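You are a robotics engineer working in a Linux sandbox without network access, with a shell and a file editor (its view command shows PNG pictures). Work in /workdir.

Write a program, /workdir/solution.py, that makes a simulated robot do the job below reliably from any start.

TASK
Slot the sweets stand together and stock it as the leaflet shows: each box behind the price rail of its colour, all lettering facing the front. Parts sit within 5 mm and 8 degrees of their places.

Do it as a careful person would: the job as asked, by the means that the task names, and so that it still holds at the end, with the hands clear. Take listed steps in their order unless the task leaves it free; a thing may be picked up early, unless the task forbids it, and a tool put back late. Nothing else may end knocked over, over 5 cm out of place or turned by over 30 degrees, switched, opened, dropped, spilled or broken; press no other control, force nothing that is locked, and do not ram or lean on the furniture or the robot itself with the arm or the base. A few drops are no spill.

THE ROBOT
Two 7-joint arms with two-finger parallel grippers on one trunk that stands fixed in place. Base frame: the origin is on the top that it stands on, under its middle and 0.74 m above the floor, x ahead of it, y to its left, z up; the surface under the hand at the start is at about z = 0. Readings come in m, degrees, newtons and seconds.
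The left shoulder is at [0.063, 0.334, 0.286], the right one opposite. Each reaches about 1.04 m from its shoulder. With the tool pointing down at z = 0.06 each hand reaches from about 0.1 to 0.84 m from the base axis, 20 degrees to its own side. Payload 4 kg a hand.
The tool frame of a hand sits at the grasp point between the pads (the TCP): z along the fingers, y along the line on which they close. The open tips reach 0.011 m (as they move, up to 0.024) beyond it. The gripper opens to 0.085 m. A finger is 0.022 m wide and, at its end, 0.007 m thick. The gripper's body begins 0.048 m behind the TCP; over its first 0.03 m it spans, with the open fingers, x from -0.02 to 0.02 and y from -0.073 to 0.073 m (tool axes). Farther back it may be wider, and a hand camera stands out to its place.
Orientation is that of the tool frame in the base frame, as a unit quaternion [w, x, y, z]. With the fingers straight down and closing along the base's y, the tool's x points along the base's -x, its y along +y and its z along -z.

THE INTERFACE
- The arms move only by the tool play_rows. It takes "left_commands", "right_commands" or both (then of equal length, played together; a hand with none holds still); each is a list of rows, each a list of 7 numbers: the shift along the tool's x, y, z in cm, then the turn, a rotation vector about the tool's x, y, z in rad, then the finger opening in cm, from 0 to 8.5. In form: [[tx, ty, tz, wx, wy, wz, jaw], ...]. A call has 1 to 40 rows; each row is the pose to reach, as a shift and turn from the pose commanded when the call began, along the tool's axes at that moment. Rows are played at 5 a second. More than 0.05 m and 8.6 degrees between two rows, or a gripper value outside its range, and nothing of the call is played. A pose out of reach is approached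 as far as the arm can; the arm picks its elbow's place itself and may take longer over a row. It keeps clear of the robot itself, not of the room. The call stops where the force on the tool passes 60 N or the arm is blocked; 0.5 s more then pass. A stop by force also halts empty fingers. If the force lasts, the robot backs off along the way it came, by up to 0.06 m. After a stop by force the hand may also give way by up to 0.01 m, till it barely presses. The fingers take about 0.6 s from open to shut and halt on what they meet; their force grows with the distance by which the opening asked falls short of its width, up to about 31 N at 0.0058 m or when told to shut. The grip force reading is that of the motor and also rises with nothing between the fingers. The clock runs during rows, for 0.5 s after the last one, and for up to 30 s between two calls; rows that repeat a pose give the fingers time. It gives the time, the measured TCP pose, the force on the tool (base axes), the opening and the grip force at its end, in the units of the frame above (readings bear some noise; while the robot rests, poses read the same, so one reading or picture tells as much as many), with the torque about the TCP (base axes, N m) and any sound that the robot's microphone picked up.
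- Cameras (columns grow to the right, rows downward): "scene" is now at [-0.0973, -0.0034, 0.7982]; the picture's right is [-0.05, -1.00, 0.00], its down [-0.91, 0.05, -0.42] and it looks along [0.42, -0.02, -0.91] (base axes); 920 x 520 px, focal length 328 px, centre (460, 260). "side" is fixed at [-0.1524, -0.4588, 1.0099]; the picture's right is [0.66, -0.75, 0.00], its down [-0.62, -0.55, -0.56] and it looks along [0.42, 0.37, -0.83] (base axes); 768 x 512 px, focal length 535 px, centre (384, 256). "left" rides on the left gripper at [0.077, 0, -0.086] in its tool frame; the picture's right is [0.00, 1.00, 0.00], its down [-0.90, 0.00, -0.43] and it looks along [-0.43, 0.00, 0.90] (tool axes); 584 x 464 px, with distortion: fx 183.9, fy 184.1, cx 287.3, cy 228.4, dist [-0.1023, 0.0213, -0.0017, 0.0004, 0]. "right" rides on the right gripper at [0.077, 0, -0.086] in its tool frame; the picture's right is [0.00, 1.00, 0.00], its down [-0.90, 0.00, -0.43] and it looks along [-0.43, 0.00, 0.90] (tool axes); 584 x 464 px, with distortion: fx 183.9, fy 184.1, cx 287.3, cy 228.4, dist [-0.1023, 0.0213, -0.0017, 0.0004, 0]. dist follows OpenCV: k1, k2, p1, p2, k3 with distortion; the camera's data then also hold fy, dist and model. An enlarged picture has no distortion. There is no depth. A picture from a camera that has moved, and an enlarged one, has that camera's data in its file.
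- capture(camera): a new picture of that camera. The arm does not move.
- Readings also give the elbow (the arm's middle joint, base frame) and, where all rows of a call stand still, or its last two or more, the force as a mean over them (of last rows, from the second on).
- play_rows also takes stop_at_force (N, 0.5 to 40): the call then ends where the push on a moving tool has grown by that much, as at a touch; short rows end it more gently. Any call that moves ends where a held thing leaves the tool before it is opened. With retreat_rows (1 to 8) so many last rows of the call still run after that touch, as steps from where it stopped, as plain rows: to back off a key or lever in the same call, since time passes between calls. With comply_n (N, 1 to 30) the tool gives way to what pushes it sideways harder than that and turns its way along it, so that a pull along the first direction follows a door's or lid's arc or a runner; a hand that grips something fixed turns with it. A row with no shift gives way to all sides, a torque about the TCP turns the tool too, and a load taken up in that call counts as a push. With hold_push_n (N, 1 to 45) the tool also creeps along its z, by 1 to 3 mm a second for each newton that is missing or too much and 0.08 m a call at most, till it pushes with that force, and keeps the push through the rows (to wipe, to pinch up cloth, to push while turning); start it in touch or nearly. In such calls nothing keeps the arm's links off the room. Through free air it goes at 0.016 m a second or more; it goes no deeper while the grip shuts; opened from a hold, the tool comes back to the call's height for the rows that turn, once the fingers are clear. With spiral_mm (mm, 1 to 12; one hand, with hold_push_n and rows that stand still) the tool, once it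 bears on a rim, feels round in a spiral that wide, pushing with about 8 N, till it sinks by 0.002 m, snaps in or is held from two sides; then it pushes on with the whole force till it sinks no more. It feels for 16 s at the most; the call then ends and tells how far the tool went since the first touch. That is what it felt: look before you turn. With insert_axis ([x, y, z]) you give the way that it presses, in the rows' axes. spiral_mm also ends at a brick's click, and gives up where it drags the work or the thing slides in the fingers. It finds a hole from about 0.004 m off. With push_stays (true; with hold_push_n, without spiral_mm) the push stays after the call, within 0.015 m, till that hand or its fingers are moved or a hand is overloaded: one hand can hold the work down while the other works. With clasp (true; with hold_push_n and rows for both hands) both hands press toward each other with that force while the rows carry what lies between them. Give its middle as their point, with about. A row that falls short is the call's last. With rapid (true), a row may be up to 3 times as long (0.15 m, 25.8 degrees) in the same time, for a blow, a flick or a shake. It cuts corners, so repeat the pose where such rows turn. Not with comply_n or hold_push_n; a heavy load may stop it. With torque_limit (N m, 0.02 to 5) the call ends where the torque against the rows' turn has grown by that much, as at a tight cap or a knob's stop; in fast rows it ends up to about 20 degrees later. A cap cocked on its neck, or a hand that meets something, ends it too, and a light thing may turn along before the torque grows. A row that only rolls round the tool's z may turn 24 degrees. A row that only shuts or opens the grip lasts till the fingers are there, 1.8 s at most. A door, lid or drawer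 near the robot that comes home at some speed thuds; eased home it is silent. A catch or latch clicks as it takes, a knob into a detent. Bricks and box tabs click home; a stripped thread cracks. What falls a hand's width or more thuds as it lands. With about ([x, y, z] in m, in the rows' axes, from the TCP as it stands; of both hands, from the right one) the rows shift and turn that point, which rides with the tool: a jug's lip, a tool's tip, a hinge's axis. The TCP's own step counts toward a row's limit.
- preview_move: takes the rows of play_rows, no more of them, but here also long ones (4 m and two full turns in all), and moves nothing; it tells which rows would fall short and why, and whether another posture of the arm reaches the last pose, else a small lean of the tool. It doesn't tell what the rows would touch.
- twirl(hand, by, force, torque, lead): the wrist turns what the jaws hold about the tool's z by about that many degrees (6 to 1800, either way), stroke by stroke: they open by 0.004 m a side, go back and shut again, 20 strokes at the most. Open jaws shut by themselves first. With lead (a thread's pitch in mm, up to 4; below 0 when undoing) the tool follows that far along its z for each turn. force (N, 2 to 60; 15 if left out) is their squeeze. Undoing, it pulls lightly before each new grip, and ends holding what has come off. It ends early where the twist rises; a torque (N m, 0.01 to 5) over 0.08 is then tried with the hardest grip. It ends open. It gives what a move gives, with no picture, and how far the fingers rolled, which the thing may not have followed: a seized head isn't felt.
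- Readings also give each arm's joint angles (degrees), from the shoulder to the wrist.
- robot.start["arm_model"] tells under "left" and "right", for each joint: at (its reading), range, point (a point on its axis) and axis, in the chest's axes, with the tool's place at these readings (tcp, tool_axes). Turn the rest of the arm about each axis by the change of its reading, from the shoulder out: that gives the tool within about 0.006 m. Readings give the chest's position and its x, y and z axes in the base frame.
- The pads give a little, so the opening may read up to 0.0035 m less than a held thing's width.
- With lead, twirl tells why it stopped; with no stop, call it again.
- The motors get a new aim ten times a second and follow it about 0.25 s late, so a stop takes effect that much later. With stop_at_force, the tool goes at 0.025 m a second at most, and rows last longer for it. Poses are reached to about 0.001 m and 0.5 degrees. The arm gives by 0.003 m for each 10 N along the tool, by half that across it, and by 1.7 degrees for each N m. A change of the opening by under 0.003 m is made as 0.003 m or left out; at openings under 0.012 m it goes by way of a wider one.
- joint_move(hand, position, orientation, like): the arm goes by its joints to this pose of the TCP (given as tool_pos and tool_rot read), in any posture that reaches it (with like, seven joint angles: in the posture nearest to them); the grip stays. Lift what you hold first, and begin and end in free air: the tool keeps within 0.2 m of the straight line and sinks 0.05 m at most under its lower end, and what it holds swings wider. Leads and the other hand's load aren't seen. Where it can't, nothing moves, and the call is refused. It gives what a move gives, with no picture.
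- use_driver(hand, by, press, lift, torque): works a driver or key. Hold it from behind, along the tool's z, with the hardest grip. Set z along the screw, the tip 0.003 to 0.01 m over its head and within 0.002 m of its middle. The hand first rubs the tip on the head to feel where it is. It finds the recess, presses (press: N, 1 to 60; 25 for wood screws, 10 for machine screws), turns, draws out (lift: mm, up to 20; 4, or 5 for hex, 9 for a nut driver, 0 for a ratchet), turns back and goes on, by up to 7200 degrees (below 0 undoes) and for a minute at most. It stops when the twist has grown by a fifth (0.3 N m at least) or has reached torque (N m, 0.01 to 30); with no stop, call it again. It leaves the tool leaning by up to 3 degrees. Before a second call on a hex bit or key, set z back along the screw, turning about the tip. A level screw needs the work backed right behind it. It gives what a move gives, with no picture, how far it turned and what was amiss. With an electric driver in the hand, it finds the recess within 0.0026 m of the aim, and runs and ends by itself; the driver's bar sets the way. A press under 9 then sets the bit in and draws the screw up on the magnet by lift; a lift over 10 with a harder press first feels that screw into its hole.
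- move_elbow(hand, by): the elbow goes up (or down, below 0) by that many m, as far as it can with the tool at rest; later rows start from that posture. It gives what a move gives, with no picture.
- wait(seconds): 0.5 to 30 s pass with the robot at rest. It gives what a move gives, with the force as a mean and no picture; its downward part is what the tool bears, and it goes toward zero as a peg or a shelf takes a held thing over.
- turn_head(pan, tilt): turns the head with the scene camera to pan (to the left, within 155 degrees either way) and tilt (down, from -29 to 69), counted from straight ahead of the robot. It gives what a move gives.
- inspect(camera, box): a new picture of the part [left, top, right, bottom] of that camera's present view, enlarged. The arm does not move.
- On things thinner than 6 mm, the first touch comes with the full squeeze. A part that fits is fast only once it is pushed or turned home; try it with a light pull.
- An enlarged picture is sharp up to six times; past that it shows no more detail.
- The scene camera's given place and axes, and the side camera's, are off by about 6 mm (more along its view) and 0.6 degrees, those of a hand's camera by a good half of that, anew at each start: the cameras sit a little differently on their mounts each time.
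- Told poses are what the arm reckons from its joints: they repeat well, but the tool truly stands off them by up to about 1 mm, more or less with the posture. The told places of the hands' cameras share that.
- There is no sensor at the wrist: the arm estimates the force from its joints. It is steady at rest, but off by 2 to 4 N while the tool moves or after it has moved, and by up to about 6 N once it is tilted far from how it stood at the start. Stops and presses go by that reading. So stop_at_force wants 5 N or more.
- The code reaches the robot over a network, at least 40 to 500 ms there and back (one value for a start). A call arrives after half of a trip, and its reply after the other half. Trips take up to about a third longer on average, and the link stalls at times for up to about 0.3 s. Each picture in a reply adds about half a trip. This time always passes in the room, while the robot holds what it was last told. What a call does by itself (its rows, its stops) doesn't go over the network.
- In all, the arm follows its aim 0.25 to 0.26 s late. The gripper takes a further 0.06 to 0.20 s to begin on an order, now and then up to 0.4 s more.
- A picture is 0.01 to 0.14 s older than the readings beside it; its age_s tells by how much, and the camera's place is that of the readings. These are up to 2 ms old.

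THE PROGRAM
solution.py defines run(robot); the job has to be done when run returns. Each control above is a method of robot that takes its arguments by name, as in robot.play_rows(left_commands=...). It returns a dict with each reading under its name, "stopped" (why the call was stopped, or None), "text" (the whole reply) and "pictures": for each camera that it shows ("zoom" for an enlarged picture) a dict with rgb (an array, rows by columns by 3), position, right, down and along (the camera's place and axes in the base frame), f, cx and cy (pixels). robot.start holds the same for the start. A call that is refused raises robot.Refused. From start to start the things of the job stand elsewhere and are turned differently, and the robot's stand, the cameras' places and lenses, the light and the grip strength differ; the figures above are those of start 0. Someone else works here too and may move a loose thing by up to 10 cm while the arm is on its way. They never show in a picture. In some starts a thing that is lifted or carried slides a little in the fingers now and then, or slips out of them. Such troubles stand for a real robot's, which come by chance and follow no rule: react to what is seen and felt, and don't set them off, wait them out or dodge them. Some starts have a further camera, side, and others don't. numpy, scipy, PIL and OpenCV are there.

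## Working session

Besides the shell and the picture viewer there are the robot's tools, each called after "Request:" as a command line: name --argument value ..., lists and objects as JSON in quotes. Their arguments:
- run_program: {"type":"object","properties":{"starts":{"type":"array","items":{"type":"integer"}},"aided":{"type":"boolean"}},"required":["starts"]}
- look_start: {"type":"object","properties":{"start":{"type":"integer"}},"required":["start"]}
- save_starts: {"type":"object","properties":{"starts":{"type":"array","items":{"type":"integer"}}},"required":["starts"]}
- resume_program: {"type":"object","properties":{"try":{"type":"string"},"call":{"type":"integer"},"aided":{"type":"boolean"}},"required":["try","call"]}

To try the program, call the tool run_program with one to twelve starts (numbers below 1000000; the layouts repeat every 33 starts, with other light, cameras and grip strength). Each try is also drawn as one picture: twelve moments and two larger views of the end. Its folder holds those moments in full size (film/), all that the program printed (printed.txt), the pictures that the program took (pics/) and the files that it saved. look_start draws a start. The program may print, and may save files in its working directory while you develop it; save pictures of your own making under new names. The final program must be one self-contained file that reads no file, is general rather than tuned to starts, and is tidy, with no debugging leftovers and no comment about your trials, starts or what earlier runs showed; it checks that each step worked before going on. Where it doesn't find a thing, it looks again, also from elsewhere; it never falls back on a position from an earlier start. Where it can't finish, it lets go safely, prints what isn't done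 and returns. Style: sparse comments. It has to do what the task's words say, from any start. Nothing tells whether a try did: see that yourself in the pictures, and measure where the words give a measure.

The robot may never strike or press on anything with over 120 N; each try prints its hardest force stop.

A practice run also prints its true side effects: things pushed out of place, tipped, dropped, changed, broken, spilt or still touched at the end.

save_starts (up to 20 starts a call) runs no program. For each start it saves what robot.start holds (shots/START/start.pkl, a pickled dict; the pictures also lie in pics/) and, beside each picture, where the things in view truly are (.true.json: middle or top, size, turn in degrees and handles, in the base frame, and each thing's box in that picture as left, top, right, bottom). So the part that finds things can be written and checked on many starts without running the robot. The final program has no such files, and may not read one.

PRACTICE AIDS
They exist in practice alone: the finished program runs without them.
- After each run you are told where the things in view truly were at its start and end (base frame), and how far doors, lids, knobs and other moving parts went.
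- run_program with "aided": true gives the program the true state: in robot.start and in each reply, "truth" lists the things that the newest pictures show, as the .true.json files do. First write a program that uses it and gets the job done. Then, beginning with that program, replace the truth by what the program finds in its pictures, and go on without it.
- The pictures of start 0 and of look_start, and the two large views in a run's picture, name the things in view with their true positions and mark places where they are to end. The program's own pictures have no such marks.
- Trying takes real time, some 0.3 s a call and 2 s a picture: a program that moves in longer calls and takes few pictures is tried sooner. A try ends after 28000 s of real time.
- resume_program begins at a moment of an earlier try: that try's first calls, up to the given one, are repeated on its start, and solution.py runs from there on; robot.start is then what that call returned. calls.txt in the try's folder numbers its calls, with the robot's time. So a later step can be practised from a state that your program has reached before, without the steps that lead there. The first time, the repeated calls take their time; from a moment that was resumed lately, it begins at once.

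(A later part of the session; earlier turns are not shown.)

View /workdir/m.png

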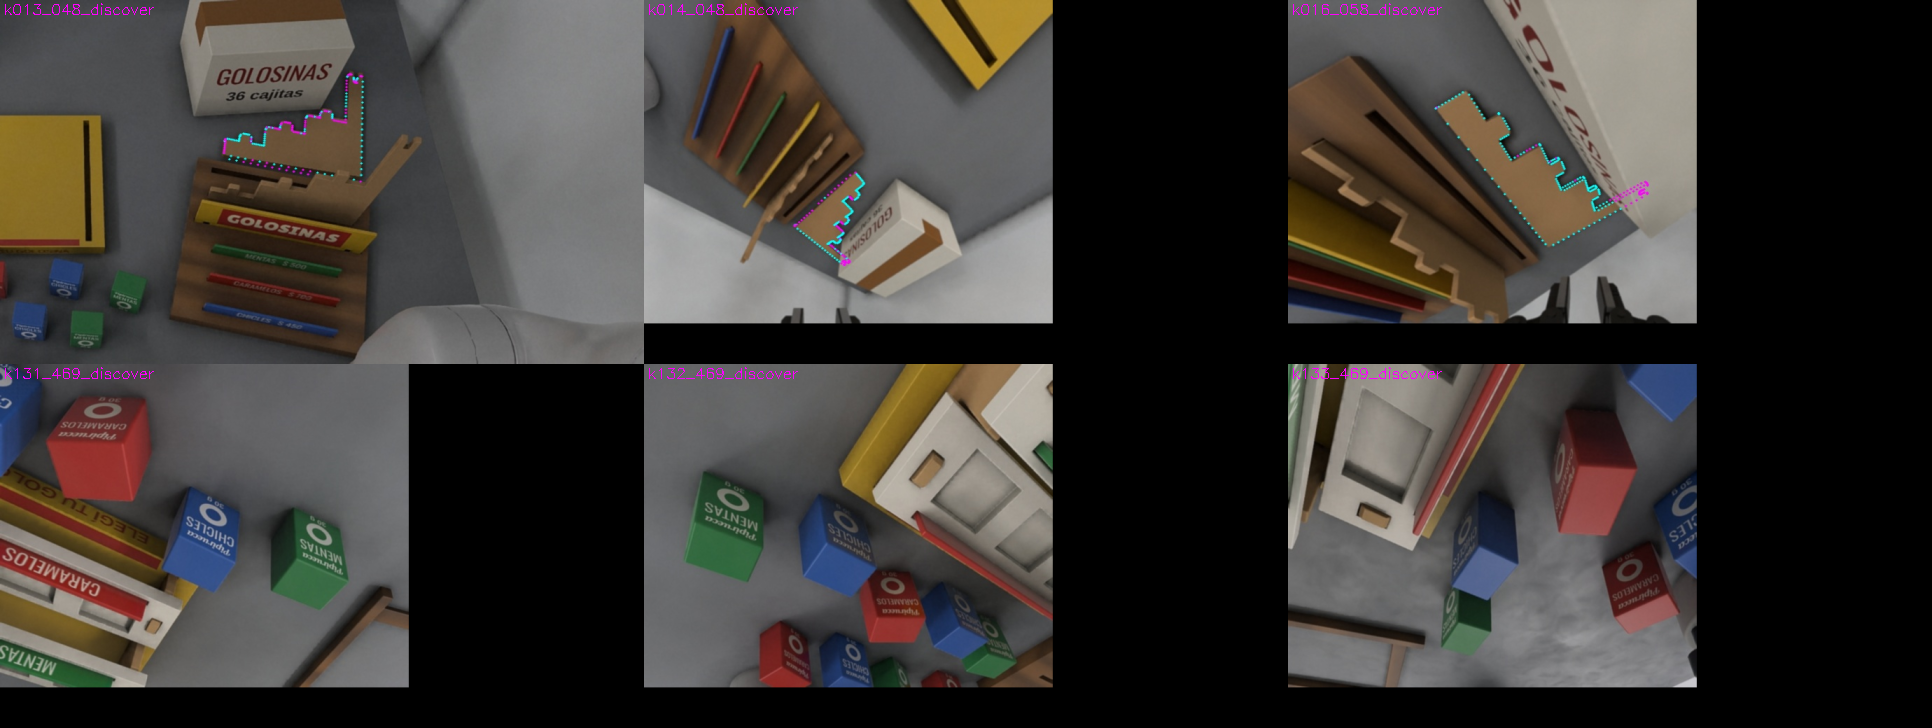

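```bash
cd /workdir && wc src/*.py && cat src/p1_geom.py
```

```text
    41    299   2360 src/dev.py
   395   2301  16555 src/p1_geom.py
   492   3198  24761 src/p2_vision.py
   135    609   5780 src/p3_robot.py
   266   1823  13101 src/p4_plan.py
   499   3037  25317 src/p5_job.py
   523   3274  27973 src/p6_job.py
     8     29    266 src/p9_run.py
  2359  14570 116113 total
"""Assembles and stocks the sweets stand. Lengths are in mm, angles in degrees, poses are 4x4 matrices."""
import itertools
from collections import namedtuple
from contextlib import suppress

import cv2
import numpy as np
from numpy.linalg import inv, norm
from scipy import ndimage
from scipy.spatial.transform import Rotation

HANDS = ('left', 'right')
X, Y, Z = np.eye(3)
RANDOM = np.random.default_rng(0)


# ---------------------------------------------------------------- geometry

def pose(p=(0, 0, 0), R=None):
    T = np.eye(4)
    T[:3, 3] = p
    if R is not None:
        T[:3, :3] = R
    return T


def shift(x=0., y=0., z=0.):
    return pose((x, y, z))


def turn(axis, angle):
    return pose(R=Rotation.from_rotvec(np.radians(angle) * np.asarray(axis, float)).as_matrix())


def twist(v):
    """Pose (or poses) from a shift and a rotation vector."""
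    v = np.asarray(v, float)
    T = np.zeros(v.shape[:-1] + (4, 4))
    T[..., :3, :3] = Rotation.from_rotvec(np.radians(v[..., 3:])).as_matrix()
    T[..., :3, 3] = v[..., :3]
    T[..., 3, 3] = 1
    return T


def untwist(T):
    return np.r_[T[:3, 3], np.degrees(Rotation.from_matrix(T[:3, :3]).as_rotvec())]


def apart(A, B):
    v = untwist(inv(A) @ B)
    return norm(v[:3]), norm(v[3:])


def apply(T, P):
    return np.asarray(P, float) @ T[:3, :3].T + T[:3, 3]


def unit(v):
    return v / np.maximum(norm(v, axis=-1, keepdims=True), 1e-9)


def aligning(a, b):
    """The least turn that takes the direction a to b."""
    return turn(unit(np.cross(a, b)), np.degrees(np.arctan2(norm(np.cross(a, b)), a @ b)))


def heading(T):
    return np.degrees(np.arctan2(T[1, 0] - T[0, 1], T[0, 0] + T[1, 1]))


def flat(x, y, z, yaw):
    return shift(x, y, z) @ turn(Z, yaw)


def chain(a, b, n):
    """Spheres (x, y, z, radius) from a to b."""
    return np.linspace(np.asarray(a, float), np.asarray(b, float), n, axis=-2)


class Solid:
    """A set of oriented boxes."""

    def __init__(self, c, R, h):
        self.c, self.R, self.h = c, R, h

    @classmethod
    def of(cls, *spans):
        s = np.array(spans, float).reshape(-1, 3, 2)
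        return cls(s.mean(2), np.tile(np.eye(3), (len(s), 1, 1)), abs(s[..., 1] - s[..., 0]) / 2)

    @classmethod
    def join(cls, solids):
        solids = [cls.of(), *solids]
        return cls(*(np.concatenate([getattr(s, k) for s in solids]) for k in 'cRh'))

    def at(self, T):
        T = np.reshape(T, (-1, 1, 4, 4))
        c = (T[..., :3, :3] @ self.c[..., None])[..., 0] + T[..., :3, 3]
        return Solid(c.reshape(-1, 3), (T[..., :3, :3] @ self.R).reshape(-1, 3, 3), np.tile(self.h, (len(T), 1)))

    def grown(self, by):
        return Solid(self.c, self.R, np.maximum(self.h + by, .1))

    def corners(self):
        signs = np.array(list(itertools.product((-1, 1), repeat=3)))
        return (self.c[:, None] + (signs * self.h[:, None]) @ self.R.transpose(0, 2, 1)).reshape(-1, 3)

    def local(self, P):
        return (P[None] - self.c[:, None]) @ self.R

    def distance(self, P):
        """Signed distance of each point from each box."""
        q = abs(self.local(P)) - self.h[:, None]
        return norm(np.maximum(q, 0), axis=2) + np.minimum(q.max(2), 0)

    def gap_to_spheres(self, S):
        return (self.distance(S[:, :3]) - S[:, 3]).min(initial=np.inf)

    def gaps(self, other, enough=40.):
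        """The gap to each of the other's boxes."""
        out = np.full(len(other.c), float(enough))
        j, i = np.nonzero(other.distance(self.c) - norm(self.h, axis=1) < enough)
        if len(i):
            A, B = self.R[i], other.R[j]
            a, b = A.transpose(0, 2, 1), B.transpose(0, 2, 1)
            axes = np.concatenate([a, b, unit(np.cross(a[:, :, None], b[:, None]).reshape(-1, 9, 3))], 1)
            sep = (abs(axes @ (other.c[j] - self.c[i])[..., None]) - abs(axes @ A) @ self.h[i][..., None]
                   - abs(axes @ B) @ other.h[j][..., None])[..., 0]
            sep[norm(axes, axis=2) < .5] = -np.inf
            np.minimum.at(out, j, sep.max(1))
        return out

    def gap(self, other, enough=40.):
        return self.gaps(other, enough).min(initial=enough)

    def entry(self, eye, P):
        """The share of the way from the eye to each point at which the first box is met."""
        if len(P) > 2000:
            return np.concatenate([self.entry(eye, P[i:i + 2000]) for i in range(0, len(P), 2000)])
        o = self.local(eye[None])
        d = self.local(P) - o
        d = np.where(abs(d) < 1e-9, 1e-9, d)
        mid, half = -o / d, self.h[:, None] / abs(d)
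        near, far = (mid - half).max(2), (mid + half).min(2)
        return np.where((near < far) & (near > 0), near, 1).min(0, initial=1)

    def hides(self, eye, P):
        return self.entry(eye, P) < 1

    def skin(self, count):
        """Points spread evenly over the surface of these upright boxes, and the normals there."""
        areas = np.tile(self.h.prod(1, keepdims=True) / self.h, 2).ravel()
        box, face = np.divmod(RANDOM.choice(len(areas), 6 * count, p=areas / areas.sum()), 6)
        normals = np.vstack([np.eye(3), -np.eye(3)])[face]
        P = self.c[box] + self.h[box] * np.where(normals, normals, RANDOM.uniform(-1, 1, normals.shape))
        outer = np.flatnonzero((self.distance(P + .1 * normals) > 0).all(0) & ((self.distance(P) < .01).argmax(0) == box))
        return P[outer[:count]], normals[outer[:count]]


def spheres_hide(S, eye, P):
    d = P - eye
    length = norm(d, axis=1)
    c = S[:, :3] - eye
    along = np.clip(c @ (d / length[:, None]).T, 0, length)
    return (((c ** 2).sum(1)[:, None] - along ** 2 < S[:, 3:] ** 2) & (along > 0)).any(0)


def sphere_gaps(A, B):
    """The gap from the spheres A to each of the spheres B."""
    return (norm(A[:, None, :3] - B[:, :3], axis=2) - A[:, 3:] - B[:, 3]).min(0)


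# ---------------------------------------------------------------- the parts
# Each part's frame is the stand's: x from the front to the back, z up, the origin in the middle of its foot.
# An edge is its two ends, the normals of its two faces and the widths of those faces.

BASE_TOP, SLOT_DEPTH, SIDE_Y = 22., 12., 98.
STEP_X, STEP_Z, TAB_HEIGHT = (-72., -12., 48.), (30., 66., 102.), 15.
POST_X, POST_TOP, HEADER_FOOT = 91., 200., 170.
SHELF_TOP, GROOVE_X, GROOVE_DEPTH = 12., -21.5, 8.
POCKET_X, POCKET_PITCH, POCKET_DEPTH = 5., 62., 6.
ROW_COLOURS = ('red', 'green', 'blue')


def edge(a, b, n1, n2, w1, w2):
    return np.r_[a, b, n1, n2, w1, w2]


def prism(outline, u, v, thickness):
    """Edges of a plate whose outline runs counter-clockwise in the u-v plane."""
    P = np.array(outline, float) @ [u, v]
    w = np.cross(u, v)
    d = np.roll(P, -1, 0) - P
    n, length, half = np.cross(unit(d), w), norm(d, axis=1), w * thickness / 2
    edges = []
    for i, p in enumerate(P):
        if length[i] > 5:
            edges += [edge(p + s * half, p + d[i] + s * half, n[i], s * w, thickness, 20) for s in (-1, 1)]
        if np.cross(d[i - 1], d[i]) @ w > 0:
            edges.append(edge(p - half, p + half, n[i - 1], n[i], length[i - 1], length[i]))
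    return edges


def block(x, y, z, rounded=0.):
    x, z = x / 2 - rounded, z - rounded
    return prism([(-x, rounded), (x, rounded), (x, z), (-x, z)], X, Z, y - 2 * rounded)


def rim(x0, x1, y0, y1, z, depth):
    """Edges round a recess in a top face; one without depth is a printed patch."""
    P = np.array([(x0, y0, z), (x1, y0, z), (x1, y1, z), (x0, y1, z)], float)
    return [edge(a, b, Z, np.cross(Z, unit(b - a)), 20, depth) for a, b in zip(P, np.roll(P, -1, 0))]


def side_outline():
    out = [(-102, 0), (102, 0), (102, POST_TOP), (96.8, POST_TOP), (94.3, 196), (94.3, 185), (87.7, 185),
           (87.7, 196), (85.2, POST_TOP), (80, POST_TOP), (80, STEP_Z[2])]
    for x, z, below in zip(STEP_X[::-1], STEP_Z[::-1], (STEP_Z[1], STEP_Z[0], None)):
        top = z + TAB_HEIGHT
        out += [(x + 8, z), (x + 8, top - 1.5), (x + 6.5, top), (x - 6.5, top), (x - 8, top - 1.5), (x - 8, z),
                (x - 30, z)] + ([(x - 30, below)] if below else [])
    return out


def header_outline():
    out = [(-115, 0)]
    for y in (-SIDE_Y, SIDE_Y):
        out += [(y - 6.8, 0), (y - 4.8, 3), (y - 4.8, 15), (y + 4.8, 15), (y + 4.8, 3), (y + 6.8, 0)]
    return out + [(115, 0), (115, 62), (-115, 62)]


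class Shape:
    def __init__(self, edges, *spans, creased=True):
        self.creased = creased
        self.solid = Solid.of(*spans)
        corners = self.solid.corners()
        self.size = np.ptp(corners, axis=0)
        self.centre = corners.min(0) + self.size / 2
        self.flips = [pose(self.centre) @ turn(axis, 180) @ pose(-self.centre) for axis in (np.zeros(3), X, Y, Z)]
        self.per_mm = np.r_[1, 1, 1, np.degrees(2.5 / np.sqrt(self.size @ self.size - self.size ** 2))]
        edges = np.array(edges)
        lengths = norm(edges[:, 3:6] - edges[:, :3], axis=1)
        counts = np.clip(np.round(1.4 * np.sqrt(lengths)), 3, 18).astype(int)
        t = np.concatenate([(np.arange(n) + 1) / (n + 1) for n in counts])[:, None]
        e = np.repeat(edges, counts, 0)
        self.points = e[:, :3] * (1 - t) + e[:, 3:6] * t
        self.along = unit(e[:, 3:6] - e[:, :3])
        self.normals = e[:, 6:12].reshape(-1, 2, 3)
        self.widths = e[:, 12:]
        self.index = np.repeat(np.arange(len(edges)), counts)  #D
        self.edges = edges  #D


SHAPES = {
    'base': Shape(block(224, 240, BASE_TOP) + rim(-110, -100, -85, 85, BASE_TOP, 0)
                  + [e for y in (-SIDE_Y, SIDE_Y) for e in rim(-102.7, 102.7, y - 4.6, y + 4.6, BASE_TOP, SLOT_DEPTH)],
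                  (-112, 112, -120, 120, 0, BASE_TOP)),
    'side': Shape(prism(side_outline(), X, Z, 8),
                  *[(x - 30, 102, -4, 4, 0, z) for x, z in zip(STEP_X, STEP_Z)],
                  *[(x - 8, x + 8, -4, 4, z, z + TAB_HEIGHT) for x, z in zip(STEP_X, STEP_Z)],
                  (80, 102, -4, 4, 102, 185), (80, 86, -4, 4, 185, POST_TOP), (96, 102, -4, 4, 185, POST_TOP)),
    'shelf': Shape(block(56, 220, SHELF_TOP) + rim(-24, -19, -85.7, 85.7, SHELF_TOP, GROOVE_DEPTH)
                   + [e for y in (-SIDE_Y, SIDE_Y) for e in rim(-8.7, 8.7, y - 4.75, y + 4.75, SHELF_TOP, SHELF_TOP)]
                   + [e for y in (-POCKET_PITCH, 0, POCKET_PITCH)
                      for e in rim(-11.15, 21.15, y - 21.15, y + 21.15, SHELF_TOP, POCKET_DEPTH)],
                   (-28, 28, -110, 110, 0, SHELF_TOP)),
    'header': Shape(prism(header_outline(), Y, Z, 5), (-2.5, 2.5, -115, 115, 15, 62), (-2.5, 2.5, -91, 91, 0, 15),
                    (-2.5, 2.5, -115, -105, 0, 15), (-2.5, 2.5, 105, 115, 0, 15)),
    'rail': Shape(block(4, 170, 26), (-2, 2, -85, 85, 0, 26)),
    'box': Shape(block(30, 40, 56, .45), (-15, 15, -20, 20, 0, 56), creased=False),
}


class Part:
    def __init__(self, kind, colour, T):
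        self.kind, self.colour, self.T = kind, colour, T
        self.shape = SHAPES[kind]
        self.seat, self.stray = None, False

    def __str__(self):
        return f'{self.colour} {self.kind}'

    def solid(self):
        return self.shape.solid.at(self.T)

    def centre(self):
        return apply(self.T, self.shape.centre)

    def fallen(self):
        return self.T[2, 2] < .95


# ---------------------------------------------------------------- the robot's body

MAST = np.vstack([chain((0, 0, 5, 49), (0, 0, 55, 49), 3), chain((0, 0, 85, 38), (-8, 0, 120, 22), 3),
                  chain((-12, 0, 135, 22), (-155, 0, 740, 27), 26), [(-130, 0, 820, 90)]])
MAST_PLATE = Solid.of((-110, 68, -27, 27, 82, 113))
WRIST = np.array((0, 0, -309.))


def tip_reach(width):
    """How far the fingertips stand beyond the tool's origin at this opening."""
    return np.interp(width, (24, 40, 56, 70, 85), (24, 22.5, 20, 16.5, 11))


def hand_solid(width):
    w, tip = width / 2, tip_reach(width)
    ky, kz = (np.interp(width, (0, 24, 40, 56, 85), v) for v in ((62, 66, 67.5, 68.5, 69), (-62, -69, -74, -79, -87)))
    spans = [(-19.5, 19.5, -25, 25, -70, -46), (-19.5, 19.5, -42, 42, -100, -62), (-38, 38, -38, 38, -170, -100),
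             (-55, -31, -15, 15, -120, -83), (64, 100, -14, 14, -115, -83), (35, 70, -10, 10, -125, -100),
             (35, 80, -47, 47, -170, -135)]
    links = []
    for s in (-1, 1):
        spans += [(-11, 11, s * w, s * (w + 7.5), tip - 8, tip), (-11, 11, s * w, s * (w + 13), tip - 40, tip - 6),
                  (-14, 14, s * w, s * (w + 30), tip - 54, tip - 40), (-14, 14, s * 20, s * (ky - 3), kz - 9, kz + 6)]
        for half, (y0, z0), (y1, z1) in ((14, (w + 25, tip - 48), (ky - 7, kz)), (19.5, (w + 8, tip - 50), (13, -63))):
            slant = turn(X, -s * np.degrees(np.arctan2(y1 - y0, z1 - z0)))
            bar = Solid.of((-half, half, -7, 7, -5, np.hypot(y1 - y0, z1 - z0) + 4))
            links.append(bar.at(shift(0, s * y0, z0) @ slant))
    return Solid.join([Solid.of(*spans), *links])


class Kinematics:
    def __init__(self, start, hand):
        model = start['arm_model'][hand]
        chest = pose(1000 * np.array(start['chest position']), np.array(start['chest axes']).T)
        self.zero = np.array(model['at'])
        self.limit = np.array(model['range'])
        self.points = apply(chest, 1000 * np.array(model['point']))
        self.axes = unit(np.array(model['axis']) @ chest[:3, :3].T)
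        self.hats = np.array([np.cross(np.eye(3), a) for a in self.axes])
        self.tool = chest @ pose(1000 * np.array(model['tcp']),
                                 Rotation.from_matrix(np.array(model['tool_axes']).T).as_matrix())

    def forward(self, q):
        """Tool poses, joint points and joint axes for rows of joint angles."""
        d = np.radians(np.atleast_2d(q) - self.zero)[..., None, None]
        steps = np.eye(3) + np.sin(d) * self.hats + (1 - np.cos(d)) * (self.hats @ self.hats)
        M = np.tile(np.eye(4), (len(d), 1, 1))
        P, A = np.empty((2, len(d), 7, 3))
        for i in range(7):
            P[:, i] = M[:, :3, :3] @ self.points[i] + M[:, :3, 3]
            A[:, i] = M[:, :3, :3] @ self.axes[i]
            M[:, :3, :3] = M[:, :3, :3] @ steps[:, i]
            M[:, :3, 3] = P[:, i] - M[:, :3, :3] @ self.points[i]
        return M @ self.tool, P, A

    def solve(self, T, q, keep_swivel=False, rounds=14):
        """Joint angles near q that reach T, and whether they do."""
        q = np.array(q, float, ndmin=2)
        for _ in range(rounds):
            now, P, A = self.forward(q)
            spin = Rotation.from_matrix(T[..., :3, :3] @ now[:, :3, :3].transpose(0, 2, 1)).as_rotvec()
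            e = np.c_[T[..., :3, 3] - now[:, :3, 3], 300 * spin]
            if abs(e).max() < .1:
                break
            J = np.concatenate([np.cross(A, now[:, None, :3, 3] - P), 300 * A], 2)
            if keep_swivel:
                J[:, 2] = 0
            step = (J @ np.linalg.solve(J.transpose(0, 2, 1) @ J + 30 * np.eye(6), e[..., None]))[..., 0]
            q += np.degrees(step * np.minimum(1, .6 / np.maximum(abs(step).max(1, keepdims=True), 1e-9)))
        return q, norm(e, axis=1) < .5

    def margin(self, q):
        """Degrees to the nearest joint limit or stretched-out elbow."""
        q = np.atleast_2d(q)
        return np.minimum(np.minimum(q - self.limit[:, 0], self.limit[:, 1] - q).min(1), q[:, 3] - 12)

    def spans(self, T):
        return 245 < norm(apply(T, WRIST) - self.points[1]) < 728

    def postures(self, T):
        if not self.spans(T):
            return np.zeros((0, 7))
        wrist = apply(T, WRIST) - self.points[1]
        swivels = np.array([0, -20, 20, -40, 40, -65, 65])
        q = np.tile([np.degrees(np.arctan2(wrist[1], wrist[0])) * np.sign(self.axes[0, 2]), 20, 0, 95, 0, 60, 0],
                    (len(swivels), 1))
        q[:, 2] = swivels
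        now, _, A = self.forward(q)
        x = now[:, :3, 0]
        q[:, 6] = np.degrees(np.arctan2((np.cross(x, T[:3, 0]) * A[:, 6]).sum(1), x @ T[:3, 0]))
        q, ok = self.solve(T, q, keep_swivel=True)
        q = (q[ok] + 180) % 360 - 180
        return q[self.margin(q) > 3]

    def spheres(self, q):
        """The column, the upper arm, the forearm and the wrist as spheres, for each row of q."""
        P = self.forward(q)[1]

        def at(i, r):
            return np.c_[P[:, i], np.full(len(P), r)]
        foot = at(0, 48) * (1, 1, 0, 1)
        return np.concatenate([chain(foot, at(0, 48), 5), chain(at(0, 50), at(1, 64), 4), chain(at(1, 54), at(3, 54), 10),
                               chain(at(3, 52), at(5, 46), 8), chain(at(5, 48), at(6, 44), 5)], 1)
```

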